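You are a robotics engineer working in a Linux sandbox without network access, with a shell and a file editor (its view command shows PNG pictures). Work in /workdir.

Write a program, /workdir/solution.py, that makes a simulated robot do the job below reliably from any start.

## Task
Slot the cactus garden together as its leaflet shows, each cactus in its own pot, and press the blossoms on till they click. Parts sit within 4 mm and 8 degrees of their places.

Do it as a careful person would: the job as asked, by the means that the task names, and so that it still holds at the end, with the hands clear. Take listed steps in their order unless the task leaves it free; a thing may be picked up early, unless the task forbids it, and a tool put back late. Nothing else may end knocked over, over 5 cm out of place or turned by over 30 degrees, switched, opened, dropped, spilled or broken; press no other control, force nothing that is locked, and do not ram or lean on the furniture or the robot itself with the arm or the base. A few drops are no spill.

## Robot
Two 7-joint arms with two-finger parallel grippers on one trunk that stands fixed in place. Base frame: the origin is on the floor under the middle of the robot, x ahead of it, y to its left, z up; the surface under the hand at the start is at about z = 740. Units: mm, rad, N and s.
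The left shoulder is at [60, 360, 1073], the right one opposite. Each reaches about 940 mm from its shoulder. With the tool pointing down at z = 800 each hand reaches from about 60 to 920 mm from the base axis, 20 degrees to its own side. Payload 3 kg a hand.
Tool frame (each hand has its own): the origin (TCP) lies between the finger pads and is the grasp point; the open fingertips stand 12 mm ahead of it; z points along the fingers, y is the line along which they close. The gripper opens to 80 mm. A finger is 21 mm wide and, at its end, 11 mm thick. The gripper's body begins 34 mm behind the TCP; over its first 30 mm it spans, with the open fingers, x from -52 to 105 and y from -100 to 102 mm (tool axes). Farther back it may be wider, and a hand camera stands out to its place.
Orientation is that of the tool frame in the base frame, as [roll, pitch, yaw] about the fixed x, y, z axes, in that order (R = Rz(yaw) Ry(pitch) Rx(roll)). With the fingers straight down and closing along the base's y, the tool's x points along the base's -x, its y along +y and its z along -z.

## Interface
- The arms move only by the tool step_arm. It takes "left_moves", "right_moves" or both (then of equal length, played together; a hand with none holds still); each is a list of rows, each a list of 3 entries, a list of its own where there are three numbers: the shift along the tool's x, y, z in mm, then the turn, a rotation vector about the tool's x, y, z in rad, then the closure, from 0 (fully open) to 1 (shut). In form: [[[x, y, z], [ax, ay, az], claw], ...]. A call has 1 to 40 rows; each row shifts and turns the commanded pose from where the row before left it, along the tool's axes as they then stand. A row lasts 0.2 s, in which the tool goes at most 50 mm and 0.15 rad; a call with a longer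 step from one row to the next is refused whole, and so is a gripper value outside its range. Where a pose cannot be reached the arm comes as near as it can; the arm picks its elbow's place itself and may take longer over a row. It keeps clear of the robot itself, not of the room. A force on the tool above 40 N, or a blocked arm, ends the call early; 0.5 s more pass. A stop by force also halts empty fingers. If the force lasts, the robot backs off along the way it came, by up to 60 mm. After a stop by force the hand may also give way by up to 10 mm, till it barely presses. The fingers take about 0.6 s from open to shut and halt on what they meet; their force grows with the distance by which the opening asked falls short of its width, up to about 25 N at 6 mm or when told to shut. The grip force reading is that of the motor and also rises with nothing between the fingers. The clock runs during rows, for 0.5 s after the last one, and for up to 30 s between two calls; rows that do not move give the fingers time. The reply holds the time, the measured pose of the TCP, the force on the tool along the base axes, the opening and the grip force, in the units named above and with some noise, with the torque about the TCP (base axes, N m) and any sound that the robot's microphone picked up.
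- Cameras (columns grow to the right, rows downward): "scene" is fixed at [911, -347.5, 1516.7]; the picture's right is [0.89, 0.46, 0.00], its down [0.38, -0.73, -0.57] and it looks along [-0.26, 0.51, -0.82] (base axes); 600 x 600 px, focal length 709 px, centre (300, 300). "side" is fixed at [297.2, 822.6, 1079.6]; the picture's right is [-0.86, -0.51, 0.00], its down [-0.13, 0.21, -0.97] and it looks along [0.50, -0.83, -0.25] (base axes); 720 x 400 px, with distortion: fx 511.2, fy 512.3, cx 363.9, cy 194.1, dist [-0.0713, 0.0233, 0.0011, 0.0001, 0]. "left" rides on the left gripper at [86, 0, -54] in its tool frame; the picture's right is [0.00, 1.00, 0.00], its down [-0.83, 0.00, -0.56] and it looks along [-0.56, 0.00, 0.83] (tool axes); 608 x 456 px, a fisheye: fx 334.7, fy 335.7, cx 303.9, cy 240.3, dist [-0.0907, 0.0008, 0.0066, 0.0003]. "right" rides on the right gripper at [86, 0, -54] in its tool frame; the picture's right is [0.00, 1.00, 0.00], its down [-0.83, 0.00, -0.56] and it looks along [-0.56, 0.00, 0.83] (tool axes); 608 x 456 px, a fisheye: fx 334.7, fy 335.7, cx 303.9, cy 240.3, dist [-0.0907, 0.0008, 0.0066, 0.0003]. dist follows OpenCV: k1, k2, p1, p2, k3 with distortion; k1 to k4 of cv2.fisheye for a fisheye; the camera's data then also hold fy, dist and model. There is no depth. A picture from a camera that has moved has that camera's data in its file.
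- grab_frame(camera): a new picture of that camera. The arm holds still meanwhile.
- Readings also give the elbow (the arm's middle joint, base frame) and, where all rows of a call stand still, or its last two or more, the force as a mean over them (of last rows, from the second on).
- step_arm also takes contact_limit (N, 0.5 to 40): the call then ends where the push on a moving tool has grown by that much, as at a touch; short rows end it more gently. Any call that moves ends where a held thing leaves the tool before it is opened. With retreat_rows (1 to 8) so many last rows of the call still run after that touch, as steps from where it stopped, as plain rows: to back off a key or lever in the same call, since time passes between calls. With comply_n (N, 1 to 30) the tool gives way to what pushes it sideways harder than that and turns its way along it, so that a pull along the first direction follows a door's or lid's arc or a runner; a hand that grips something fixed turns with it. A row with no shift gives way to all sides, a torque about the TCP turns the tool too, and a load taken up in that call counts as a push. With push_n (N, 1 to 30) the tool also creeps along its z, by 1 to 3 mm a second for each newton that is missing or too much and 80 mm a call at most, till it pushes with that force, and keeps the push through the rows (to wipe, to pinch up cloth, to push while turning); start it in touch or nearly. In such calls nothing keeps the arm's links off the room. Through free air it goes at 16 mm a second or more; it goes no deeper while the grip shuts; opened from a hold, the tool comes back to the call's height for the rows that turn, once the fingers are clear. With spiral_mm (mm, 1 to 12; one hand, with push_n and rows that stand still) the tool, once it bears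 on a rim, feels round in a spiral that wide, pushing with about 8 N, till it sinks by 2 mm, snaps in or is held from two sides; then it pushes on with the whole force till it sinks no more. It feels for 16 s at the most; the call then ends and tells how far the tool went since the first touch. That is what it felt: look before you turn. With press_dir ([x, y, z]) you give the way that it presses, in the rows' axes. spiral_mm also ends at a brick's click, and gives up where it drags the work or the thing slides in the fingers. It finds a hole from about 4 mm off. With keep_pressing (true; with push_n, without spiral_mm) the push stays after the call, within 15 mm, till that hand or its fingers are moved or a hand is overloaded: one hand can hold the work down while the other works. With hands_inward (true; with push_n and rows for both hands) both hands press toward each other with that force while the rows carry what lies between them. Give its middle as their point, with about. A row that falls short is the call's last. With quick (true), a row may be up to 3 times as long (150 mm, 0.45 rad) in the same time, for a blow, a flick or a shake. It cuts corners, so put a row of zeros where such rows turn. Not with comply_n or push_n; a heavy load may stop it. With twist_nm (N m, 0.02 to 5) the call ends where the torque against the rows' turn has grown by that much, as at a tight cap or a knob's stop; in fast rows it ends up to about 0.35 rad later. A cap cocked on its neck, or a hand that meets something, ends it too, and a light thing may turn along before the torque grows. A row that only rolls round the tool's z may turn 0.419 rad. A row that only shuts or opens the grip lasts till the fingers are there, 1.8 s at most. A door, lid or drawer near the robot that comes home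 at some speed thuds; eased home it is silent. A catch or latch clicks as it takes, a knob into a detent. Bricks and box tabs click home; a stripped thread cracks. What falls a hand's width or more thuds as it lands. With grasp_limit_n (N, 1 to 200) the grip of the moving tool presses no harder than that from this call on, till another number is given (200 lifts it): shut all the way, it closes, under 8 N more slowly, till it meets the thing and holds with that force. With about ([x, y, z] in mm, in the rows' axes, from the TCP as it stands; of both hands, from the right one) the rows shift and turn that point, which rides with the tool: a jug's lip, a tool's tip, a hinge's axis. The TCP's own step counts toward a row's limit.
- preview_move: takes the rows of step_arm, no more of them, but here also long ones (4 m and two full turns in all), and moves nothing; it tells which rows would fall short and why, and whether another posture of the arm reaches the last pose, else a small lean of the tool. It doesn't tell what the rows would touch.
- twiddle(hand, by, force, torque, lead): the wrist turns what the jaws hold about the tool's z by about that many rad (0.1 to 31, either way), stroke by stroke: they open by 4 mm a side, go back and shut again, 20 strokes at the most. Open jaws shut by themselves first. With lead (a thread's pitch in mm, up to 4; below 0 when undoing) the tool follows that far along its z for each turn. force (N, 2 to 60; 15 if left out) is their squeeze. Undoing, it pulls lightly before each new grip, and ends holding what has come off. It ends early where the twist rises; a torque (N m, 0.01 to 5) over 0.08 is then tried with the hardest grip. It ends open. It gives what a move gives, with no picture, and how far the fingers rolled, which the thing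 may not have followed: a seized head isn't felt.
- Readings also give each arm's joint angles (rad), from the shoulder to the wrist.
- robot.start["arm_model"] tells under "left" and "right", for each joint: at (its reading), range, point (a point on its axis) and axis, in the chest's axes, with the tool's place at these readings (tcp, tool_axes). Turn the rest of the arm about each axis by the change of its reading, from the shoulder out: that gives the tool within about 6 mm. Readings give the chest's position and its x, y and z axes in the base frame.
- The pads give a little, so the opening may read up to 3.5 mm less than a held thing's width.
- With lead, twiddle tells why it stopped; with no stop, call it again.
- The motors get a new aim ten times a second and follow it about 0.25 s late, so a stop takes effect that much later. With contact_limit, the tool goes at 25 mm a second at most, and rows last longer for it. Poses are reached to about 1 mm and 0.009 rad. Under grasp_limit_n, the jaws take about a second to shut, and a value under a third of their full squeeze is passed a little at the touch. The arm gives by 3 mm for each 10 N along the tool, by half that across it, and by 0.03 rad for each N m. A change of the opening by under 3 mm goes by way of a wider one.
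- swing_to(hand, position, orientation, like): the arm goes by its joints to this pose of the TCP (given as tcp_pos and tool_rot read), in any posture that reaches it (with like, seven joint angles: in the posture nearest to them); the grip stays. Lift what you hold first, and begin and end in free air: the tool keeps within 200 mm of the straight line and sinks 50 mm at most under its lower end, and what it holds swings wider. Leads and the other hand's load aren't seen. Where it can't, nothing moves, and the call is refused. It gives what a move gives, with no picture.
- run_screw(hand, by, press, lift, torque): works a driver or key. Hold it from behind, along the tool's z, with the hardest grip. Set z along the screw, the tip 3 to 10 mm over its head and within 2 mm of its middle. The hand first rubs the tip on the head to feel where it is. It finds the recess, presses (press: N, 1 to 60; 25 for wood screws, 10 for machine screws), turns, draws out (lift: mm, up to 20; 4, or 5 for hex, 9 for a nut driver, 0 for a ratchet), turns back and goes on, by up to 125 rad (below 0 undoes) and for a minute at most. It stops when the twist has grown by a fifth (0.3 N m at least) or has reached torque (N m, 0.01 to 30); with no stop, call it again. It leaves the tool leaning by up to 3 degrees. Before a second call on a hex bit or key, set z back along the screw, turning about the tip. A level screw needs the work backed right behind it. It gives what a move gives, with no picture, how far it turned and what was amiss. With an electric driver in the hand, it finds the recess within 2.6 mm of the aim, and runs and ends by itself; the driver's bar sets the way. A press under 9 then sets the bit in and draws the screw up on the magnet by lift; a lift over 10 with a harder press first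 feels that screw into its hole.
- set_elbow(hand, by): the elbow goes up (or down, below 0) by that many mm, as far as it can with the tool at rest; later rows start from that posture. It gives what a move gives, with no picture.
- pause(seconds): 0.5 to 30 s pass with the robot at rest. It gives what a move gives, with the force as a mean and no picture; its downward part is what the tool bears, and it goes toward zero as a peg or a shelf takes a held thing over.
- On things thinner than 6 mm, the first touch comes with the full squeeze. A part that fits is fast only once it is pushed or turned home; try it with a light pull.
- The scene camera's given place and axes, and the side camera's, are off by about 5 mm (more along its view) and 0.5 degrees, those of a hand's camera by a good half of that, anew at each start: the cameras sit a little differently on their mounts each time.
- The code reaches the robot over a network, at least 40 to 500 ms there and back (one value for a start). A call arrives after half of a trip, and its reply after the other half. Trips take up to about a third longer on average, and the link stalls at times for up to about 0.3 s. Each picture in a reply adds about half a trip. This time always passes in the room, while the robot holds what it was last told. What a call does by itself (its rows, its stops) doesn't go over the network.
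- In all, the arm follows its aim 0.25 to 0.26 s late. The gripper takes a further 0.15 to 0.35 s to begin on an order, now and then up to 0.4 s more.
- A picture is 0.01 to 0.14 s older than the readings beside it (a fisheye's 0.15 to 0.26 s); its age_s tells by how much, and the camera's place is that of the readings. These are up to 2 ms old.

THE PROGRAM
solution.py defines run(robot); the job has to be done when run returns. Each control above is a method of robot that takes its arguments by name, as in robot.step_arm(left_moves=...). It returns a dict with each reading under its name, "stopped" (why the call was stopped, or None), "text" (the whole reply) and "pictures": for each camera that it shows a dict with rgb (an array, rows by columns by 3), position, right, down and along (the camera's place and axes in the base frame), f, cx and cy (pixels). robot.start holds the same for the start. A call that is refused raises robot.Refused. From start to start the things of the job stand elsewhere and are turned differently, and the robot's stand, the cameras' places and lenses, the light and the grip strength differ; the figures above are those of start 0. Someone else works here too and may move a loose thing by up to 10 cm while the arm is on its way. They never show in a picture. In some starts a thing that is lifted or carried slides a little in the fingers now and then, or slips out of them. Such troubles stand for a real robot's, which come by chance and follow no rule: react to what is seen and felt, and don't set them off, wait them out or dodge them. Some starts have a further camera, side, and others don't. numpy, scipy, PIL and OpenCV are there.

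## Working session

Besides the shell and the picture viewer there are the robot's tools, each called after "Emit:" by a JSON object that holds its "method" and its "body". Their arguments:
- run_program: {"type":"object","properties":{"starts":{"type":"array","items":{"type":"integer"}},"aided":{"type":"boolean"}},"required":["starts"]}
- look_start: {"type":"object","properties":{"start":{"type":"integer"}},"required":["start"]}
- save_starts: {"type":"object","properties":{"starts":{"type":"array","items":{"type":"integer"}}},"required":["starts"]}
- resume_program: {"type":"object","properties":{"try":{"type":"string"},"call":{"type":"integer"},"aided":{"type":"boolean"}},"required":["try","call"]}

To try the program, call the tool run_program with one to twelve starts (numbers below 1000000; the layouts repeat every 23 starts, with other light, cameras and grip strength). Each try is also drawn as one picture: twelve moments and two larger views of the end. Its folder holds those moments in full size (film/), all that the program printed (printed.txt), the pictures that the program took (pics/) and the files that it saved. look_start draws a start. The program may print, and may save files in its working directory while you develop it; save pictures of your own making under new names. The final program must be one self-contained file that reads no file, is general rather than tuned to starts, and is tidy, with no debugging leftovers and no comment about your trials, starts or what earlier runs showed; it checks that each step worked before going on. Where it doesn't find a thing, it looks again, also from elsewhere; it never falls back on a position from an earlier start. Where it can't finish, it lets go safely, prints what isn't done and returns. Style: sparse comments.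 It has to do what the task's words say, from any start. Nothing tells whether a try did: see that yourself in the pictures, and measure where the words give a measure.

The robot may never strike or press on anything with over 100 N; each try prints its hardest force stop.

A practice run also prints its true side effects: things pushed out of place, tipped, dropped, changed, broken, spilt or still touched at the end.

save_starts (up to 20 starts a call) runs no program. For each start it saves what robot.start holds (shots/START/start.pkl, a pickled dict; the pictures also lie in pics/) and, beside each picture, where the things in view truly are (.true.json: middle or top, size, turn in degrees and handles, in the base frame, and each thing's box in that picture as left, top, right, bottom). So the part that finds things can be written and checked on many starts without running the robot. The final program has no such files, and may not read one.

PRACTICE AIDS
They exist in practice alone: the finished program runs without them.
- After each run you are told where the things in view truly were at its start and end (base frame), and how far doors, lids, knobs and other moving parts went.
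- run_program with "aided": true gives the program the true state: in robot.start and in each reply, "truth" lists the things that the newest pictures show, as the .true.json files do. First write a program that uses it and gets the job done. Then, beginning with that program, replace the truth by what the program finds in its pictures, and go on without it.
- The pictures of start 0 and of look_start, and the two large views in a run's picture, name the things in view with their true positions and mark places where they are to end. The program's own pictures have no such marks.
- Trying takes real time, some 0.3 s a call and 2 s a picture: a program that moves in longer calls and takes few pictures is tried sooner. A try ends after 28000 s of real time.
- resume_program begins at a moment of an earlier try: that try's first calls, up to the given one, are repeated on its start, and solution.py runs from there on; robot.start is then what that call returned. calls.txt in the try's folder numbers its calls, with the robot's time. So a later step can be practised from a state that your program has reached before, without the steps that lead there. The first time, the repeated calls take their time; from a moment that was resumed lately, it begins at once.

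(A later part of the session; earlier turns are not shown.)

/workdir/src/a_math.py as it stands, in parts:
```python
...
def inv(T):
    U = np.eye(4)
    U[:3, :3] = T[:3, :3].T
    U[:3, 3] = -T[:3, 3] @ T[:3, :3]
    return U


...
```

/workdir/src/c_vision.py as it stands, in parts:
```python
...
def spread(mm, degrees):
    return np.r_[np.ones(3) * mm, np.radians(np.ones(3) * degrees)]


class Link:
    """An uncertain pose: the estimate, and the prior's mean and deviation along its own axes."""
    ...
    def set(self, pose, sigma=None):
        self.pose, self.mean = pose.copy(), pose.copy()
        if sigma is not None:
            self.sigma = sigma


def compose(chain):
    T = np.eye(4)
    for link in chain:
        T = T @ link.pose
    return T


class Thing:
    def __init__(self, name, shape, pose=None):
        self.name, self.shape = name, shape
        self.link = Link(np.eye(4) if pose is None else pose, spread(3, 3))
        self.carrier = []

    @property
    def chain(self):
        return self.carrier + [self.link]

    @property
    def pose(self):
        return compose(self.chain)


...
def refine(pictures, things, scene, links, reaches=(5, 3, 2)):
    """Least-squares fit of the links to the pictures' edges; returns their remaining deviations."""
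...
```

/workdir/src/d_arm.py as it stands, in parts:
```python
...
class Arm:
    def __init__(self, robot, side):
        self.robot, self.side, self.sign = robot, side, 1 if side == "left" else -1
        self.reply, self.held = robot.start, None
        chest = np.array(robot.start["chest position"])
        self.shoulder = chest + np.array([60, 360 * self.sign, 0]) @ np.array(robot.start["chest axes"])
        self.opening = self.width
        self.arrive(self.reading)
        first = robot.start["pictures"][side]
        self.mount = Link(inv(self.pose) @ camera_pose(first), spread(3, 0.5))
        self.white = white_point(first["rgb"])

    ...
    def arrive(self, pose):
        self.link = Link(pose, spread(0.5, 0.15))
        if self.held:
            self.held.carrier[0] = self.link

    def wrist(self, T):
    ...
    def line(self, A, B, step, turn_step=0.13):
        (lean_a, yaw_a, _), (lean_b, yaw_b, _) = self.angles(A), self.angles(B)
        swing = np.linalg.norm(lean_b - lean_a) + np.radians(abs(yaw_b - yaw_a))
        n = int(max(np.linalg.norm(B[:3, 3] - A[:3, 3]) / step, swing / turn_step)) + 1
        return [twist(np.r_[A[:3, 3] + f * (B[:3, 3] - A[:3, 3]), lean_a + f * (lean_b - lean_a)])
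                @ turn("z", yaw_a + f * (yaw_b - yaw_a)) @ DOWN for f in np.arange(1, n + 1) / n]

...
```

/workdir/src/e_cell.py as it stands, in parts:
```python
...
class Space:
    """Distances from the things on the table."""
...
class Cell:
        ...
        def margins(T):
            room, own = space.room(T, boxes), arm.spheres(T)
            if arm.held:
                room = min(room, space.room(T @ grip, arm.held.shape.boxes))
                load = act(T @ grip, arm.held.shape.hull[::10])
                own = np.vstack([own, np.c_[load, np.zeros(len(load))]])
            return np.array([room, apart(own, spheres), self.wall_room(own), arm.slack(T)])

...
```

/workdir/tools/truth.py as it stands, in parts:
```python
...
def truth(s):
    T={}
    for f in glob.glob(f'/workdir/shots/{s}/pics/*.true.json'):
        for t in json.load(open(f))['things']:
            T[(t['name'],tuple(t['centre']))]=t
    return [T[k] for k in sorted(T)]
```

```bash
cd /workdir; cat src/e_cell.py src/f_survey.py
```

```text
# ---------------------------------------------------------------- the workplace

TABLE = 740.0
STANDING = np.r_[6, 6, 0.4, np.radians([0.3, 0.3, 6])]
LEANING = np.r_[6, 6, 0.6, np.radians([1.5, 3, 6])]
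CACTI = {"round": "blue", "tall": "orange", "paddle": "cream"}


class Space:
    """Distances from the things on the table."""

    def __init__(self, things, table):
        self.points, self.table = np.vstack([act(t.pose, t.shape.hull) for t in things]), table

    def room(self, T, boxes):
        local = act(inv(T), self.points)
        near = np.all((local > boxes[:, 0].min(0) - 30) & (local < boxes[:, 1].max(0) + 30), 1)
        lowest = (boxes * T[2, :3]).min(1).sum(1).min() + T[2, 3]
        return min(distance_to_boxes(local[near], boxes), lowest - self.table, 30)


def apart(a, b):
    return (np.linalg.norm(a[:, None, :3] - b[:, :3], axis=2) - a[:, None, 3] - b[:, 3]).min()


class Cell:
    """Both arms and what is known of the things round them."""

    def __init__(self, robot):
        self.robot = robot
        self.arms = [Arm(robot, "left"), Arm(robot, "right")]
        self.things, self.table, self.wall = {}, TABLE, shift(2000)

    @property
    def scene(self):
        return list(self.things.values())

    def other(self, arm):
        return self.arms[arm is self.arms[0]]

    def space(self, *without):
        return Space([t for t in self.scene if t not in without and not t.carrier], self.table)

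    def wall_room(self, spheres):
        return -(act(inv(self.wall), spheres[:, :3])[:, 0] + spheres[:, 3]).max()

    def rest(self, arm):
        """A place for the idle hand, before its own shoulder or as near to that as the wall allows."""
        for angle in range(10, -60, -5):
            T = shift(*arm.shoulder) @ turn("z", angle * arm.sign) @ shift(330, 0, -30) @ DOWN
            if self.wall_room(arm.spheres(T)) > 70:
                break
        return T

    def picture(self, arm, data=None):
        data = data or self.robot.grab_frame(camera=arm.side)["pictures"][arm.side]
        return Picture(data, [arm.link, arm.mount], arm.white, [(a.pose, a.boxes) for a in self.arms])

    def view(self, arm, target, azimuth, elevation, distance):
        """The hand's pose whose camera looks at the target from that direction."""
        camera = (shift(*target) @ turn("z", azimuth) @ turn("y", 90 + elevation) @ turn("z", 90)
                  @ shift(z=-distance))
        return camera @ inv(arm.mount.pose)

    def route(self, arm, goal):
        """Waypoints to the goal that keep clear of the things and the other arm, or None."""
        space, other = self.space(), self.other(arm)
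        spheres, boxes = other.spheres(other.pose), arm.boxes
        grip = inv(arm.pose) @ arm.held.pose if arm.held else None

        def margins(T):
            room, own = space.room(T, boxes), arm.spheres(T)
            if arm.held:
                room = min(room, space.room(T @ grip, arm.held.shape.boxes))
                load = act(T @ grip, arm.held.shape.hull[::10])
                own = np.vstack([own, np.c_[load, np.zeros(len(load))]])
            return np.array([room, apart(own, spheres), self.wall_room(own), arm.slack(T)])

        start = arm.pose
        needed = np.minimum((14, 20, 30, 0), np.minimum(margins(start), margins(goal)) - 1.5)
        options = [[goal]]
        for pull, height in itertools.product((0, 60, 150), range(810, 1100, 15)):
            ends = [shift(*unit((arm.shoulder - T[:3, 3]) * (1, 1, 0)) * pull) @ raised(T, max(0, height - T[2, 3]))
                    for T in (start, goal)]
            if height + 15 > min(start[2, 3], goal[2, 3]):
                options.append(ends + [goal])
        rest = self.rest(arm)
        options.append([raised(start, max(0, rest[2, 3] - start[2, 3])), rest,
                        raised(goal, max(0, rest[2, 3] - goal[2, 3])), goal])
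        for way in options:
            poses = (T for A, B in zip([start] + way, way) for T in arm.line(A, B, 10, 0.1))
            if all((margins(T) >= needed).all() for T in poses):
                yield [B for A, B in zip([start] + way, way) if sum(gap(A, B)) > 0.3 or B is goal]

    def travel(self, arm, goal):
        for way in itertools.islice(self.route(arm, goal), 0, 12, 3):
            if arm.reaches(way):
                if all(arm.move(T, 30 if arm.held else 45) for T in way):
                    return True
                raise Trouble("the %s hand was stopped on its way: %s" % (arm.side, arm.reply["stopped"]))
        return False

    def park(self, arm):
        if gap(arm.pose, self.rest(arm))[0] > 20 and not self.travel(arm, self.rest(arm)):
            raise Trouble("the %s hand finds no way out" % arm.side)

    def look(self, arm, target, azimuth, elevation, distance):
        """A picture from about that direction, in a list that is empty if the arm can't get there."""
        T = self.view(arm, target, azimuth, elevation, distance)
        for _ in range(20):
            if arm.slack(T) < 8:
                T = shift(*unit((arm.shoulder - T[:3, 3]) * (1, 1, 0)) * 12) @ T
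        T = raised(T, max(0, self.table + 175 - T[2, 3]))
        usable = arm.slack(T) >= 8 and min(self.space().room(T, arm.boxes), self.wall_room(arm.spheres(T))) > 25
        return [self.picture(arm)] if usable and self.travel(arm, T) else []

    def fit(self, pictures, things, mounts=False):
        links = [t.carrier[1] if t.carrier else t.link for t in things]
        hands = [p.chain[0] for p in pictures] + [t.carrier[0] for t in things if t.carrier]
        extra = list(dict.fromkeys(hands)) + [a.mount for a in self.arms if mounts]
        return refine(pictures, things, self.scene, links + extra)[:len(things)]

    def try_places(self, pictures, thing, places, sigma):
        """Fits the thing from each of the places; returns (quality, pose), the best first."""
        results = []
        others = [t for t in self.scene if t is not thing]
        for pose in places:
            thing.link.set(pose, sigma)
            if np.ptp(thing.shape.hull, axis=0).max() > 150:
                align(pictures, [thing], others + [thing], thing.link, sigma * (1.5, 1.5, 0.5, 0.1, 0.1, 0.4), 30)
            align(pictures, [thing], others + [thing], thing.link, sigma * 0.5)
            refine(pictures, [thing], others + [thing], [thing.link], (3, 2))
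            colour = colour_match(pictures, thing.shape, thing.pose[None])[0]
            results.append((np.sqrt(max(colour, 0) * agreement(pictures, thing, others + [thing])[0]), thing.pose))
        return sorted(results, key=lambda r: -r[0])

    def find(self, pictures, thing, centre, extent, rest, sigma=STANDING, least=0.25, turns=(0,)):
        """Searches the pictures for the thing round the centre and enters it where it's found."""
        centre = shift(*centre[:2, 3], self.table) @ turn("z", heading(centre))
        twins = [t.pose[:3, 3] for t in self.scene if t.shape is thing.shape and t is not thing]
        hits = [(T, score) for T, score in search(pictures, thing.shape, centre, extent, rest)
                if score > 0.1 and all(np.linalg.norm(T[:3, 3] - p) > 20 for p in twins)]
        places = [T @ turn("z", a) for T, score in hits for a in turns if score > 0.6 * hits[0][1]]
        before = thing.pose
        results = self.try_places(pictures, thing, places, sigma)
        found = bool(results) and results[0][0] > least
        if not found or results[0][0] < 0.4: log("find", thing.name, [round(float(r[0]), 2) for r in results], results[0][1][:3, 3] if results else None)
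        thing.link.set(results[0][1] if found else before)
        if found:
            self.things[thing.name] = thing
        return found


class Survey(Cell):
    # target (back, out), azimuth (outward), elevation, distance
    VIEWS = [((0, 40), -70, 55, 270), ((0, 0), -115, 62, 260), ((0, 40), 0, 78, 250),
             ((10, 110), -15, 38, 310), ((60, 200), 45, 58, 290), ((110, 270), 5, 72, 290),
             ((0, 120), 75, 45, 290)]

    def find_board(self):
        board = Thing("base", board_shape())
        pictures = [self.picture(a, self.robot.start["pictures"][a.side]) for a in self.arms]
        for attempt in range(4):
            if self.find(pictures, board, shift(650), (280, 550), np.eye(4), np.r_[8, 8, 3, STANDING[3:]]):
                break
            pictures = []
            for arm in self.arms:
                arm.move(shift(480 + 40 * attempt, arm.sign * (330 - 50 * attempt), 1100) @ DOWN)
                pictures.append(self.picture(arm))
        else:
            raise Trouble("the garden base is not to be seen")
        if board.pose[:2, 0] @ board.pose[:2, 3] < 0:
            board.link.set(board.pose @ turn("z", 180))
        self.find_leaflets(pictures, board)
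        return board

    def find_leaflets(self, pictures, board):
        """The leaflets stand in a row behind the base, with the wall right behind them."""
        along, up = spaced(-200, 200, 16), spaced(20, 130, 8)
        inside, outside = (np.vstack([lattice([d], along, [0]), lattice(up, [d - 210, 210 - d], [0])]) for d in (4, -5))
        garden, lean = shift(*board.pose[:2, 3], self.table + 4) @ turn("z", heading(board.pose)), turn("y", -60)
        rows = np.array([garden @ turn("z", a) @ shift(x) for a, x in lattice(spaced(-8, 8, 0.7), spaced(110, 190, 2))])
        row = rows[brighter(pictures, inside[:len(along)], outside[:len(along)], rows @ lean).argmax()]
        offsets = spaced(-800, 800, 3)
        poses = np.array([row @ shift(y=y) @ lean for y in offsets])
        score = brighter(pictures, inside, outside, poses)
        for i in range(2):
            best = score.argmax()
            log("leaflet", poses[best][:3, 3], heading(row), score[best])
            self.things["leaflet %d" % i] = Thing("leaflet", leaflet_shape(), poses[best])
            score[np.abs(offsets - offsets[best]) < 420] = -1
        self.wall = row @ shift(195)

    def survey(self):
        board, pictures = self.find_board(), []
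        for arm in self.arms:
            self.park(self.other(arm))
            for (back, out), azimuth, elevation, distance in self.VIEWS:
                target = act(board.pose, np.array([back, out * arm.sign, 16]))
                pictures += self.look(arm, target, heading(board.pose) + azimuth * arm.sign, elevation, distance)
        self.calibrate(pictures, board)
        self.find_leaflets(pictures, board)
        self.find_kit(pictures)
        self.fit(pictures, [t for t in self.scene if len(t.shape.edges)], mounts=True)
        self.table = board.pose[2, 3]
        for link in [t.link for t in self.scene] + [a.mount for a in self.arms]:
            link.set(link.pose)
        return pictures

    def calibrate(self, pictures, board):
        """Finds how the cameras sit on the hands, from the base seen in many ways."""
        board.link.sigma = np.r_[10, 10, 2, np.radians([0.1, 0.1, 5])]
        board.link.set(shift(*board.pose[:2, 3], TABLE) @ turn("z", heading(board.pose)))
        for arm in self.arms:
            own = [p for p in pictures if p.chain[1] is arm.mount]
            align(own, [board], self.scene, board.link, np.r_[4, 4, 1, 1e-4, 1e-4, 0.01])
            align(own, [board], self.scene, arm.mount, spread(2.5, 0.3))
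            links = [board.link, arm.mount] + [p.chain[0] for p in own]
            refine(own, [board], self.scene, links, (8, 6, 4, 2))
        self.fit(pictures, [board], mounts=True)
        self.table = board.pose[2, 3]
        turned = self.try_places(pictures, board, [board.pose, board.pose @ turn("z", 180)], STANDING)
        board.link.set(turned[0][1])

    def find_kit(self, pictures):
        garden = self.things["base"].pose
        level = np.eye(4)
        for name, size in (("fence block", (36, 230, 16)), ("broad rack", (210, 80, 22)),
                           ("pegged rack", (170, 116, 22))):
            self.find(pictures, Thing(name, block_shape(*size)), garden, (190, 400), level)
        self.find(pictures, Thing("fence", plate_shape("fence", "white", 10)), self.things["fence block"].pose, (5, 5), shift(z=6), LEANING)
        for kind, cactus in itertools.product(("broad", "pegged"), CACTI):
            name = kind + " " + cactus
            self.find(pictures, Thing(name, plate_shape(name, cactus, 24)), self.things[kind + " rack"].pose, (110, 60), shift(z=4), LEANING)
        self.find(pictures, Thing("sign", plate_shape("sign", "yellow", 10)), self.things["broad rack"].pose, (110, 60), shift(z=12), LEANING)
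        blossom = blossom_shape()
        for i in range(3):
            self.find(pictures, Thing("blossom %d" % i, blossom), self.things["pegged rack"].pose, (90, 70), shift(z=22), turns=(0, 30))
        for colour in POCKETS:
            self.find(pictures, Thing(colour + " pot", pot_shape(colour)), garden @ shift(50), (220, 450), level, turns=(0, 90))
```

```bash
cd /workdir; cat src/g_jobs.py; cat exp/dbg.py exp/e5.py tools/dev.py tools/offline.py tools/build.sh; cat /tmp/t5.py
```

```text
# ---------------------------------------------------------------- the leaflet's steps


class Job:
    """One part to be put in one place.

    seat: its pose on the host when done; depth: how far it slides in;
    grasps: hand poses on the part, each with the width between the pads and a cost;
    endings: poses on the seat at which it may be let go, each with a cost."""

    def __init__(self, part, host, seat, depth, grasps, turns=(0, 180), endings=((np.eye(4), 0),), guide=None):
        self.part, self.host, self.seat, self.depth = part, host, seat, depth
        self.turns, self.endings, self.guide, self.stops = turns, endings, guide, []
        body = hand_boxes(80)[:6]
        self.grasps = [g for g in grasps if distance_to_boxes(act(inv(g[0]), part.shape.hull), body) > 3]


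def grasps_on(height, width, yaws, tilts, cost=0.0):
    return [(shift(z=height) @ turn("z", yaw) @ turn("y", tilt) @ DOWN, width, cost + abs(tilt) / 10)
            for yaw in yaws for tilt in tilts]


def height_of(thing):
    return thing.shape.boxes[:, 1, 2].max()


TILTS = (0, 8, -8, 15, -15, 22, -22, 30, -30)
SLOT_DEPTH, POCKET_DEPTH, TAB, PEG = 10.0, 6.0, 24.0, 9.0


def fence_job(things):
    seat = shift(SLOT_OFFSET, 0, BOARD[2] - SLOT_DEPTH)
    return Job(things["fence"], things["base"], seat, SLOT_DEPTH, grasps_on(43, PLY, (90, -90), TILTS))


def pot_job(things, colour):
    seat = shift(0, POCKETS[colour], BOARD[2] - POCKET_DEPTH)
    grasps = [g for width, yaws in ((POT[1], (0, 180)), (POT[0], (90, -90))) for low, cost in ((4, 0), (-2, 2))
              for g in grasps_on(POT[2] - low, width, yaws, TILTS + (38, -38, 45, -45), cost)]
    endings = [(np.eye(4), 0)] + [
        (shift(y=side * POT_FOOT[1] / 2) @ turn("x", -side * roll) @ shift(y=-side * POT_FOOT[1] / 2), 2 + roll / 3)
        for roll in (5, 9, 13) for side in (1, -1)]
    job = Job(things[colour + " pot"], things["base"], seat, POCKET_DEPTH, grasps, endings=endings)
    spots = [shift(x, y, BOARD[2]) for x in (-8, -24) for y in (44, -44)]
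    spots += [shift(96, y) for y in range(-120, 121, 30)]
    job.stops = [Job(job.part, job.host, spot @ turn("z", a), 0, grasps) for spot in spots for a in (0, 90)]
    return job


def broad_job(things, cactus):
    part = things["broad " + cactus]
    grasps = grasps_on(height_of(part) - 16, PLY, (90, -90), TILTS)
    grasps += grasps_on(height_of(part) - 9, PLY, (90, -90), TILTS, 1.5)
    return Job(part, things[CACTI[cactus] + " pot"], shift(z=POT[2] - TAB), TAB, grasps)


def pegged_job(things, cactus):
    part, broad = things["pegged " + cactus], things["broad " + cactus]
    grasps = grasps_on(height_of(part) - 9, PLY, (90, -90), TILTS)
    endings = [(shift(z=early), early / 10) for early in (12, 15, 18, 21)]
    return Job(part, things[CACTI[cactus] + " pot"], shift(z=POT[2] - TAB) @ turn("z", 90), height_of(broad),
               grasps, endings=endings, guide=broad)


def blossom_job(things, name, cactus):
    host = things["pegged " + cactus]
    seat = shift(z=height_of(host) - PEG) @ turn("z", 90)
    grasps = grasps_on(16, 22, range(30, 360, 60), TILTS) + grasps_on(16, 25, range(0, 360, 60), TILTS, 2)
    return Job(things[name], host, seat, PEG, grasps, range(0, 360, 60))


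def sign_job(things):
    seat = shift(-SLOT_OFFSET, 0, BOARD[2] - SLOT_DEPTH)
    grasps = [(shift(z=28) @ turn("y", -tilt) @ turn("z", yaw) @ DOWN, 66, tilt / 20)
              for tilt in range(30, 66, 2) for yaw in (0, 180)]
    return Job(things["sign"], things["base"], seat, SLOT_DEPTH, grasps, (0,))


class Plan:
    def __init__(self, job, arm, grasp, width, seat, ending, cost):
        self.job, self.arm, self.grasp, self.width = job, arm, grasp, width
        self.seat, self.ending, self.cost = seat, ending, cost


def release_opening(width, ending):
    return min(80, width + 8 + 1.3 * gap(ending, np.eye(4))[1])


class Planner:
    """Chooses hand, grasp and way of letting go for one part."""

    def __init__(self, cell, part):
        self.cell, self.part, self.space, self.rated = cell, part, cell.space(part), {}

    def rating(self, arm, T, opening, rise):
        key = (arm.side, np.round(T, 3).tobytes(), opening)
        if key not in self.rated:
            slack, room = min(arm.slack(T), arm.slack(raised(T, rise)) + 4), 0
            if slack > 0 and self.cell.wall_room(arm.spheres(T)) > 15:
                room, boxes = 12, hand_boxes(opening)
                for h in (0, 12, 25, 45):
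                    room = min(room, self.space.room(raised(T, h), boxes)) if room > 1.5 else 0
            self.rated[key] = 20 / room + 20 / (min(slack, 40) + 5) - 2 if room > 1.5 else np.inf
        return self.rated[key]

    def direct(self, job, start=None, limit=np.inf):
        best = Plan(job, None, None, None, None, None, limit)
        start = self.part.pose if start is None else start
        for arm, (grasp, width, cost) in itertools.product(self.cell.arms, job.grasps):
            if cost < best.cost:
                cost += self.rating(arm, start @ grasp, min(width + 11, 80), 60)
            for angle, (ending, extra) in itertools.product(job.turns, job.endings):
                if cost + extra < best.cost:
                    seat = job.seat @ turn("z", angle)
                    total = cost + extra + self.rating(arm, job.host.pose @ seat @ ending @ grasp,
                                                       release_opening(width, ending), job.depth + 25)
                    if total < best.cost:
                        best = Plan(job, arm, grasp, width, seat, ending, total)
        return best if best.arm else None

    def plan(self, job):
        """The plan for the job, or for setting the part down nearer first where that's better."""
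        best = self.direct(job)
        around = Space([t for t in self.cell.scene if t not in (self.part, job.host)], -np.inf)
        for stop in job.stops:
            there = stop.host.pose @ stop.seat
            limit = best.cost - 8 if best else np.inf
            if limit > 0 and around.room(there, self.part.shape.boxes) > 8:
                second = self.direct(job, there, limit)
                first = second and self.direct(stop, limit=limit - second.cost)
                if first:
                    first.cost += second.cost + 8
                    best = first
        return best


import pickle, time
np.set_printoptions(precision=2, suppress=True, linewidth=200)
def log(*a):
    print(*a)
TRUE = {'base': 'garden base', 'fence': 'picket fence', 'sign': 'yellow sign'}
def true_name(n):
    if n.startswith(('broad', 'pegged')) and 'rack' not in n: return n + ' cactus half'
    if n.startswith('blossom'): return 'pink blossom'
    return TRUE.get(n, n)
def compare(cell, truth):
    out = []
    for t in cell.scene:
        c = [x for x in truth if x['name'] == true_name(t.name)]
        if not c: continue
        h = t.shape.boxes[:, 1, 2].max()
        p = act(t.pose, np.array([0, 0, h / 2]))
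        x = min(c, key=lambda x: np.linalg.norm(p - x['centre']))
        m = 60 if 'blossom' in t.name else 180
        out.append('%s %s %.1f' % (t.name, np.round(p - x['centre'], 1), (heading(t.pose) - x['yaw'] - 90 + m / 2) % m - m / 2))
    print('; '.join(out))
def dump(name, cell, pictures):
    pickle.dump({'things': {n: t.pose for n, t in cell.things.items()}, 'mounts': [a.mount.pose for a in cell.arms],
                 'pics': [dict(data=p.data, hand=p.chain[0].pose, prior=p.chain[0].mean, arm=int(p.chain[1] is cell.arms[1].mount), hands=p.hands) for p in pictures],
                 'white': [a.white for a in cell.arms], 'mount0': [a.mount.mean for a in cell.arms]}, open(name, 'wb'))
def run(robot):
    c = Survey(robot)
    m0=[a.mount.pose for a in c.arms]
    pics=[]
    take=c.picture
    def picture(*a):
        pics.append(take(*a)); return pics[-1]
    c.picture=picture
    t=time.process_time()
    try:
        c.survey()
        compare(c, robot.start['truth'])
        print([between(m,a.mount.pose)*[1,1,1,57,57,57] for m,a in zip(m0,c.arms)], len(pics), time.process_time()-t)
    finally:
        dump('survey.pkl', c, pics)
import sys, json, glob, pickle, time
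sys.path.insert(0,'/workdir/tools')
import numpy as np, cv2
np.set_printoptions(precision=2, suppress=True, linewidth=200)
for f in sorted(glob.glob('/workdir/src/*.py')):
    exec(compile(open(f).read(), f, 'exec'))
from mont import mont
import cam as camtool
from truth import truth
def cam_pose(d):
    T=np.eye(4); T[:3,:4]=np.column_stack([d['right'],d['down'],d['along'],d['position']])
    u,_,v=np.linalg.svd(T[:3,:3]); T[:3,:3]=u@v
    return T
def overlay(pic, things, scene, scale=3, crop=None, gain=1.5, reach=3):
    im=np.clip(pic.data['rgb'][:,:,::-1].astype(np.float32)*gain,0,255).astype(np.uint8)
    im=cv2.resize(im,None,fx=scale,fy=scale,interpolation=cv2.INTER_CUBIC)
    alluv=[]
    for s in sightings([pic],things,scene,reach):
        f,v=s.match(np.zeros(s.count),1.0)
        alluv.append(s.uv)
        for uv,val in zip(s.uv,v):
            c=(0,255,0) if val>0.35 else (0,255,255) if val>0.12 else (0,0,255)
            cv2.circle(im,tuple(np.rint(((uv+0.5)*scale-0.5)*16).astype(int)),16 if scale>1.5 else 8,c,-1,cv2.LINE_AA,4)
    if crop=='auto' and alluv:
        a=np.vstack(alluv); crop=(max(0,int(a[:,0].min())-15),max(0,int(a[:,1].min())-15),int(a[:,0].max())+15,int(a[:,1].max())+15)
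    if crop and crop!='auto': im=im[int(crop[1]*scale):int(crop[3]*scale),int(crop[0]*scale):int(crop[2]*scale)]
    return im
exec(open('/workdir/exp/dbg.py').read())
def shape_for(n):
    if n=='base': return board_shape()
    if n.startswith('leaflet'): return leaflet_shape()
    if n=='fence block': return block_shape(36,230,16)
    if n=='broad rack': return block_shape(210,80,22)
    if n=='pegged rack': return block_shape(170,116,22)
    if n=='fence': return plate_shape(n,'white',10)
    if n=='sign': return plate_shape(n,'yellow',10)
    if n.startswith('blossom'): return blossom_shape()
    if n.endswith('pot'): return pot_shape(n.split()[0])
    return plate_shape(n,n.split()[1],24)
def load_dump(f):
    d=pickle.load(open(f,'rb'))
    mounts=[Link(m,spread(3,.5)) for m in d['mounts']]
    pics=[]
    for p in d['pics']:
        l=Link(p['prior'],spread(.5,.15)); l.pose=p['hand']
        pics.append(Picture(p['data'],[l,mounts[p['arm']]],d['white'][p['arm']],p['hands']))
    things={n:Thing(n,shape_for(n),T) for n,T in d['things'].items()}
    return things,pics,mounts
exec(open('/workdir/tools/dev.py').read())
class Fake:
    def __init__(s,n): s.start=pickle.load(open(f'/workdir/shots/{n}/start.pkl','rb'))
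def fake_cell(n, cls=None):
    c=(cls or Survey)(Fake(n)); T={}
    for t in truth(n): T.setdefault(t['name'],[]).append(t)
    def P(t):
        lean=t['tilt']
        return shift(*t['centre'])@turn('z',t['yaw']+90)@turn('y',lean if 'pegged tall' in t['name'] else 0)@shift(z=-t['size'][2]/2)
    for name in ['base','fence','sign']+[k+' '+x for k in ('broad','pegged') for x in CACTI]+[x+' pot' for x in POCKETS]:
        if true_name(name) in T: c.things[name]=Thing(name,shape_for(name),P(T[true_name(name)][0]))
        else: print('missing',name)
    sh=blossom_shape()
    for i,t in enumerate(T['pink blossom']): c.things['blossom %d'%i]=Thing('blossom %d'%i,sh,P(t)@turn('z',-90))
    c.things['fence block']=Thing('fence block',shape_for('fence block'),c.things['fence'].pose@shift(z=-6))
    c.things['broad rack']=Thing('broad rack',shape_for('broad rack'),c.things['broad paddle'].pose@shift(-25,0,-4))
    c.things['pegged rack']=Thing('pegged rack',shape_for('pegged rack'),c.things['pegged paddle'].pose@turn('z',-90)@shift(-50,0,-4))
    pics=[c.picture(a,c.robot.start['pictures'][a.side]) for a in c.arms]
    c.find_leaflets(pics,c.things['base'])
    return c
def describe(p,c):
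    if p is None: return 'NONE'
    job=p.job
    T=job.host.pose@p.seat@p.ending@p.grasp; sp=c.space(job.part)
    r0=min(sp.room(raised(job.part.pose@p.grasp,h),hand_boxes(min(80,p.width+11))) for h in (0,12,25,45)); r1=min(sp.room(raised(T,h),hand_boxes(release_opening(p.width,p.ending))) for h in (0,12,25,45))
    return '%s w%d t%d y%d e%d/%d r%d,%d c%.0f'%(p.arm.side[0],p.width,np.degrees(np.linalg.norm(p.arm.angles(T)[0])),p.arm.angles(T)[1],gap(p.ending,np.eye(4))[1],p.ending[2,3],r0,r1,p.cost)+(' @%s'%job.seat[:3,3].astype(int) if job.depth==0 else '')
#!/bin/bash
# build.sh [extra files]: solution.py = src/*.py + extras
cd /workdir; cat src/*.py "$@" > solution.py; python3 -c "import ast;ast.parse(open('solution.py').read())" && wc -l solution.py
exec(open('/workdir/tools/offline.py').read())
def log(*a): pass
for n in map(int,sys.argv[1:]):
    c=fake_cell(n); th=c.things; t0=time.time()
    groups=[[fence_job(th)],[pot_job(th,x) for x in ('blue','cream','orange')],[broad_job(th,x) for x in ('tall','paddle','round')],[pegged_job(th,x) for x in ('tall','paddle','round')],[blossom_job(th,'blossom %d'%i,x) for i,x in enumerate(CACTI)],[sign_job(th)]]
    out=[]
    for g in groups:
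        while g:
            ps=[(Planner(c,j.part).plan(j),j) for j in g]
            ps=[(p.cost+(15 if j.part.name=='orange pot' else 0),i,p,j) for i,(p,j) in enumerate(ps) if p]
            if not ps:
                out.append('NONE '+str([j.part.name for j in g]))
                for j in g: j.part.link.set(j.host.pose@j.seat)
                break
            _,_,p,j=min(ps)
            if p.cost>9 or len(sys.argv)==2: out.append(j.part.name+': '+describe(p,c))
            j.part.link.set(p.job.host.pose@p.seat)
            if p.job is j: g.remove(j)
            if len(out)>12: break
    print(n,'%.0fs'%(time.time()-t0),' | '.join(out),flush=True)
```

View /workdir/start0/pics/000_scene.png

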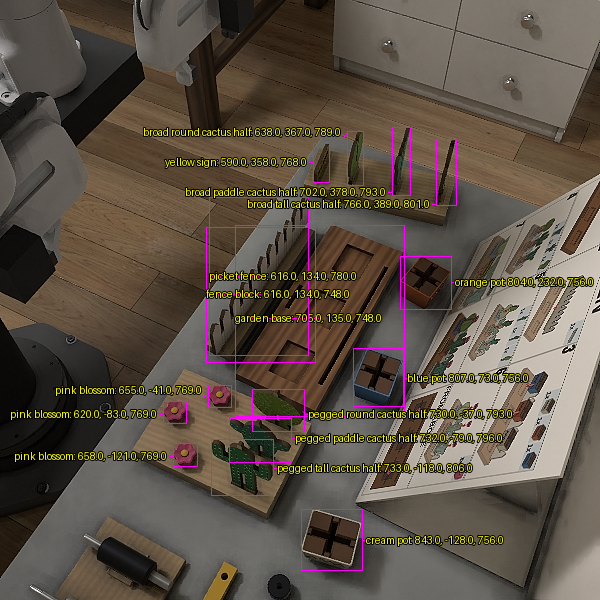

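```bash
cd /workdir; ls runs runs/010_start0 runs/010_start0/* | head -80; ls v | head -100; cat tools/truth.py tools/mont.py tools/cam.py; python3 -c "
import sys; sys.path.insert(0,'tools')
from truth import truth
for t in truth(0): print(t)"
```

```text
runs/010_start0/calls.txt
runs/010_start0/film.png
runs/010_start0/printed.txt
runs/010_start0/solution.py
runs/010_start0/survey.pkl

runs:
003_start0
004_start0
005_start0
006_start0
007_start0
008_start0
009_start0
010_start0
011_start10
011_start14
011_start3
011_start7

runs/010_start0:
calls.txt
film
film.png
pics
printed.txt
solution.py
survey.pkl

runs/010_start0/film:
00_0s.png
01_6s.png
02_6s.png
03_14s.png
04_20s.png
05_20s.png
06_26s.png
07_26s.png
08_32s.png
09_39s.png
10_39s.png
11_42s.png

runs/010_start0/pics:
000_left.json
000_left.png
000_right.json
000_right.png
000_scene.json
000_scene.png
000_side.json
000_side.png
006_left.json
006_left.png
009_left.json
009_left.png
013_left.json
013_left.png
016_left.json
016_left.png
020_left.json
020_left.png
023_left.json
023_left.png
029_right.json
029_right.png
033_right.json
033_right.png
036_right.json
036_right.png
040_right.json
040_right.png
043_right.json
043_right.png
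a.png
b.png
import json,glob
def truth(s):
    T={}
    for f in glob.glob(f'/workdir/shots/{s}/pics/*.true.json'):
        for t in json.load(open(f))['things']:
            T[(t['name'],tuple(t['centre']))]=t
    return [T[k] for k in sorted(T)]
import sys, cv2, numpy as np
def mont(files, cols, scale=1.0, out='v/m.png', crop=None, labels=None):
    ims=[]
    for i,f in enumerate(files):
        im=cv2.imread(f) if isinstance(f,str) else f
        if crop: im=im[crop[1]:crop[3],crop[0]:crop[2]]
        im=cv2.resize(im,None,fx=scale,fy=scale,interpolation=cv2.INTER_CUBIC if scale>1 else cv2.INTER_AREA)
        if labels: cv2.putText(im,str(labels[i]),(5,20),0,0.6,(0,255,255),2)
        ims.append(im)
    h=max(i.shape[0] for i in ims); w=max(i.shape[1] for i in ims)
    rows=(len(ims)+cols-1)//cols
    M=np.zeros((rows*h,cols*w,3),np.uint8)
    for k,im in enumerate(ims):
        M[k//cols*h:k//cols*h+im.shape[0],k%cols*w:k%cols*w+im.shape[1]]=im
    cv2.imwrite(out,M)
if __name__=='__main__':
    mont(sys.argv[4:],int(sys.argv[2]),float(sys.argv[3]),sys.argv[1],labels=[f.split('/')[-1][:-4] for f in sys.argv[4:]])
import numpy as np, cv2, json, pickle
def load(path):
    c=json.load(open(path[:-4]+'.json'))
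    for k in ('position','right','down','along','dist'):
        if k in c: c[k]=np.array(c[k],float)
    c['rgb']=cv2.imread(path)[:,:,::-1].copy()
    return c
def project(c,P):
    P=np.asarray(P,float)-c['position']
    x=P@c['right'];y=P@c['down'];z=P@c['along']
    if c.get('model')=='fisheye':
        r=np.hypot(x,y)+1e-9; th=np.arctan2(r,z); k=c['dist']; t2=th*th
        d=th*(1+t2*(k[0]+t2*(k[1]+t2*(k[2]+t2*k[3]))))/r
        u,v=x*d,y*d
    else:
        u,v=x/z,y/z
        if 'dist' in c:
            k1,k2,p1,p2,k3=c['dist']; r2=u*u+v*v; g=1+r2*(k1+r2*(k2+r2*k3))
            u,v=u*g+2*p1*u*v+p2*(r2+2*u*u), v*g+p1*(r2+2*v*v)+2*p2*u*v
    return np.stack([c['f']*u+c['cx'],c.get('fy',c['f'])*v+c['cy']],-1)
def rect(c,o,ex,ey,w,h,res):
    "picture of plane o+ex*a+ey*b, a in w range (columns), b in h range (rows)"
    a=np.arange(w[0],w[1],res);b=np.arange(h[0],h[1],res)
    P=np.asarray(o,float)+a[None,:,None]*np.asarray(ex,float)+b[:,None,None]*np.asarray(ey,float)
    uv=project(c,P).astype(np.float32)
    return cv2.remap(c['rgb'],uv[...,0],uv[...,1],cv2.INTER_CUBIC)
def grid(im,w,h,res,step=10,lab=2,col=(0,255,255),gain=1.0):
    im=np.clip(im[:,:,::-1].astype(np.float32)*gain,0,255).astype(np.uint8).copy()
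    ov=im.copy()
    for a in np.arange(np.ceil(w[0]/step)*step,w[1],step):
        x=int(round((a-w[0])/res)); cv2.line(ov,(x,0),(x,im.shape[0]),col,1)
    for b in np.arange(np.ceil(h[0]/step)*step,h[1],step):
        y=int(round((b-h[0])/res)); cv2.line(ov,(0,y),(im.shape[1],y),col,1)
    im=cv2.addWeighted(im,0.8,ov,0.2,0)
    for a in np.arange(np.ceil(w[0]/step/lab)*step*lab,w[1],step*lab):
        cv2.putText(im,'%g'%a,(int((a-w[0])/res)+2,12),0,0.4,col,1)
    for b in np.arange(np.ceil(h[0]/step/lab)*step*lab,h[1],step*lab):
        cv2.putText(im,'%g'%b,(2,int((b-h[0])/res)-2),0,0.4,col,1)
    return im
def ray(c,uv):
    u=(uv[0]-c['cx'])/c['f']; v=(uv[1]-c['cy'])/c.get('fy',c['f'])
    if c.get('model')=='fisheye':
        d=np.hypot(u,v); k=c['dist']; th=d
        for _ in range(30):
            t2=th*th; th=d/(1+t2*(k[0]+t2*(k[1]+t2*(k[2]+t2*k[3]))))
        w=np.array([u/d*np.sin(th),v/d*np.sin(th),np.cos(th)])
    else:
        x,y=u,v
        if 'dist' in c:
            k1,k2,p1,p2,k3=c['dist']
            for _ in range(30):
                r2=x*x+y*y; g=1+r2*(k1+r2*(k2+r2*k3)); x,y=(u-2*p1*x*y-p2*(r2+2*x*x))/g,(v-p1*(r2+2*y*y)-2*p2*x*y)/g
        w=np.array([x,y,1.]);w/=np.linalg.norm(w)
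    return w[0]*c['right']+w[1]*c['down']+w[2]*c['along']
def onplane(c,uv,z=None,o=None,n=None):
    d=ray(c,uv)
    if z is not None: o,n=np.array([0,0,z]),np.array([0,0,1.])
    return c['position']+d*((np.asarray(o)-c['position'])@n)/(d@n)
def tri(*obs):
    A=np.zeros((3,3));b=np.zeros(3)
    for c,uv in obs:
        d=ray(c,uv);M=np.eye(3)-np.outer(d,d);A+=M;b+=M@c['position']
    return np.linalg.solve(A,b)
{'name': 'blue pot', 'centre': [807.0, 73.0, 756.0], 'size': [53.0, 45.0, 32.0], 'yaw': -85.0, 'tilt': 0, 'foot_top_z': [740.0, 772.0], 'box': [183, 308, 226, 345]}
{'name': 'broad paddle cactus half', 'centre': [702.0, 378.0, 793.0], 'size': [76.0, 5.0, 98.0], 'yaw': -80.0, 'tilt': 0, 'foot_top_z': [744.0, 842.0], 'box': [400, 277, 462, 330]}
{'name': 'broad round cactus half', 'centre': [638.0, 367.0, 789.0], 'size': [70.0, 5.0, 90.0], 'yaw': -80.0, 'tilt': 0, 'foot_top_z': [744.0, 834.0], 'box': [399, 236, 457, 281]}
{'name': 'broad tall cactus half', 'centre': [766.0, 389.0, 801.0], 'size': [75.0, 5.0, 115.0], 'yaw': -80.0, 'tilt': 0, 'foot_top_z': [744.0, 859.0], 'box': [394, 309, 429, 358]}
{'name': 'cream pot', 'centre': [843.0, -128.0, 756.0], 'size': [53.0, 45.0, 32.0], 'yaw': 11.0, 'tilt': 0, 'foot_top_z': [740.0, 772.0], 'box': [94, 312, 131, 349]}
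{'name': 'fence block', 'centre': [616.0, 134.0, 748.0], 'size': [230.0, 36.0, 16.0], 'yaw': -90.0, 'tilt': 0, 'foot_top_z': [740.0, 756.0], 'box': [139, 199, 325, 220]}
{'name': 'garden base', 'centre': [705.0, 135.0, 748.0], 'size': [270.0, 110.0, 16.0], 'yaw': -90.0, 'tilt': 0, 'foot_top_z': [740.0, 756.0], 'box': [137, 237, 341, 308]}
{'name': 'orange pot', 'centre': [804.0, 232.0, 756.0], 'size': [53.0, 45.0, 32.0], 'yaw': -100.0, 'tilt': 0, 'foot_top_z': [740.0, 772.0], 'box': [288, 311, 330, 348]}
{'name': 'pegged paddle cactus half', 'centre': [732.0, -79.0, 796.0], 'size': [72.0, 5.0, 104.0], 'yaw': 2.0, 'tilt': 0, 'foot_top_z': [744.0, 848.0], 'box': [84, 279, 118, 333]}
{'name': 'pegged round cactus half', 'centre': [730.0, -37.0, 793.0], 'size': [62.0, 5.0, 98.0], 'yaw': 2.0, 'tilt': 0, 'foot_top_z': [744.0, 842.0], 'box': [106, 280, 139, 333]}
{'name': 'pegged tall cactus half', 'centre': [733.0, -118.0, 806.0], 'size': [67.0, 5.0, 124.0], 'yaw': 2.0, 'tilt': 3, 'foot_top_z': [744.0, 868.0], 'box': [61, 277, 102, 342]}
{'name': 'picket fence', 'centre': [616.0, 134.0, 780.0], 'size': [246.0, 5.0, 68.0], 'yaw': -90.0, 'tilt': 0, 'foot_top_z': [746.0, 814.0], 'box': [121, 216, 335, 252]}
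{'name': 'pink blossom', 'centre': [620.0, -83.0, 769.0], 'size': [25.0, 25.0, 14.0], 'yaw': 2.0, 'tilt': 0, 'foot_top_z': [762.0, 776.0], 'box': [75, 222, 90, 240]}
{'name': 'pink blossom', 'centre': [655.0, -41.0, 769.0], 'size': [25.0, 25.0, 14.0], 'yaw': 2.0, 'tilt': 0, 'foot_top_z': [762.0, 776.0], 'box': [102, 244, 118, 262]}
{'name': 'pink blossom', 'centre': [658.0, -121.0, 769.0], 'size': [25.0, 25.0, 14.0], 'yaw': 2.0, 'tilt': 0, 'foot_top_z': [762.0, 776.0], 'box': [67, 245, 81, 262]}
{'name': 'yellow sign', 'centre': [590.0, 358.0, 768.0], 'size': [66.0, 5.0, 31.0], 'yaw': -80.0, 'tilt': 0, 'foot_top_z': [752.0, 783.0], 'box': [393, 197, 451, 220]}
```

```bash
cd /workdir; python3 - <<'E'
import re
def sub(f,a,b,n=1):
    s=open(f).read(); assert a in s,(f,a); open(f,'w').write(s.replace(a,b) if n==0 else s.replace(a,b,n))
sub('src/c_vision.py','''        self.name, self.shape = name, shape
        self.link = Link(np.eye(4) if pose is None else pose, spread(3, 3))
        self.carrier = []

    @property
    def chain(self):
        return self.carrier + [self.link]

    @property
    def pose(self):
        return compose(self.chain)
''','''        self.name, self.shape, self.carrier = name, shape, None
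        self.link = Link(np.eye(4) if pose is None else pose, spread(3, 3))

    @property
    def chain(self):
        return (self.carrier.chain if self.carrier else []) + [self.link]

    @property
    def pose(self):
        return compose(self.chain)

    def put(self, pose, sigma=None, carrier=None):
        """Sets the pose in the room; from now on the thing rides on the carrier, a hand or a thing."""
        self.carrier = carrier
        self.link.set(inv(compose(carrier.chain)) @ pose if carrier else pose, sigma)
''')
sub('src/d_arm.py','''        self.link = Link(pose, spread(0.5, 0.15))
        if self.held:
            self.held.carrier[0] = self.link
''','''        self.link = Link(pose, spread(0.5, 0.15))
''')
sub('src/d_arm.py','''    @property
    def reading(self):''','''    @property
    def chain(self):
        return [self.link, self.slip]

    @property
    def reading(self):''')
sub('src/d_arm.py','''        self.reply, self.held = robot.start, None
''','''        self.reply, self.held, self.slip = robot.start, None, Link(np.eye(4), spread(1, 1))
''')
sub('src/e_cell.py','''        return Space([t for t in self.scene if t not in without and not t.carrier], self.table)''',
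'''        return Space([t for t in self.scene if t not in without and t.carrier not in self.arms], self.table)''')
sub('src/e_cell.py','''        links = [t.carrier[1] if t.carrier else t.link for t in things]
        hands = [p.chain[0] for p in pictures] + [t.carrier[0] for t in things if t.carrier]
        extra = list(dict.fromkeys(hands)) + [a.mount for a in self.arms if mounts]
        return refine(pictures, things, self.scene, links + extra)[:len(things)]
''','''        links = [t.carrier.slip if t.carrier in self.arms else t.link for t in things]
        hands = [p.chain[0] for p in pictures] + [t.carrier.link for t in things if t.carrier in self.arms]
        extra = list(dict.fromkeys(hands)) + [a.mount for a in self.arms if mounts]
        return refine(pictures, things, self.scene, links + extra)[:len(things)]
''')
sub('src/e_cell.py','''            thing.link.set(pose, sigma)
''','''            thing.put(pose, sigma)
''')
sub('src/e_cell.py','''        thing.link.set(results[0][1] if found else before)
''','''        thing.put(results[0][1] if found else before)
''')
sub('src/e_cell.py','''        start = arm.pose
        needed = np.minimum((14, 20, 30, 0), np.minimum(margins(start), margins(goal)) - 1.5)
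''','''        start = arm.pose
        tight = [(T[:2, 3], margins(T) - 1.5) for T in (start, goal)]

        def clear(T):
            eased = [least + (0.1, 0.1, 0.1, 0) * np.linalg.norm(T[:2, 3] - place, keepdims=True) for place, least in tight]
            return (margins(T) >= np.min(eased + [(14, 20, 30, 0)], 0)).all()

''')
sub('src/e_cell.py','''            poses = (T for A, B in zip([start] + way, way) for T in arm.line(A, B, 10, 0.1))
            if all((margins(T) >= needed).all() for T in poses):
''','''            if all(clear(T) for A, B in zip([start] + way, way) for T in arm.line(A, B, 10, 0.1)):
''')
E
cat runs/010_start0/calls.txt | cut -c1-150 | head -20; cat runs/010_start0/printed.txt | head
```

```text
1 0.6 s preview_move
2 2.9 s step_arm
3 3.0 s preview_move
4 6.0 s step_arm
5 6.0 s grab_frame
6 6.2 s preview_move
7 8.6 s step_arm
8 8.6 s grab_frame
9 8.8 s preview_move
10 13.5 s step_arm
11 13.6 s grab_frame
12 13.7 s preview_move
13 16.3 s step_arm
14 16.4 s grab_frame
15 16.5 s preview_move
16 19.6 s step_arm
17 19.7 s grab_frame
18 19.8 s preview_move
19 22.4 s step_arm
20 22.5 s grab_frame
find base [0.52, 0.42, 0.33, 0.3] [703.53 129.1  732.49]
find leaflet 0 [0.35, 0.28, 0.18, 0.14] [846.62 278.69 744.09]
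find leaflet 1 [0.28, 0.16, 0.14] [846.05  96.43 744.22]
find fence block [0.43, 0.36, 0.29, 0.21] [615.68 134.1  738.52]
find broad rack [0.48, 0.42, 0.39, 0.35] [664.99 371.24 739.15]
find pegged rack [0.58, 0.42, 0.3, 0.25] [681.12 -80.04 738.6 ]
find fence [0.53, 0.14] [615.48 134.18 745.62]
find broad round [0.58, 0.19, 0.17, 0.13] [638.95 366.56 743.6 ]
find broad tall [0.52, 0.29, 0.21, 0.17] [767.47 389.54 742.87]
find broad paddle [0.55, 0.22, 0.19, 0.18] [703.08 378.17 743.88]
```

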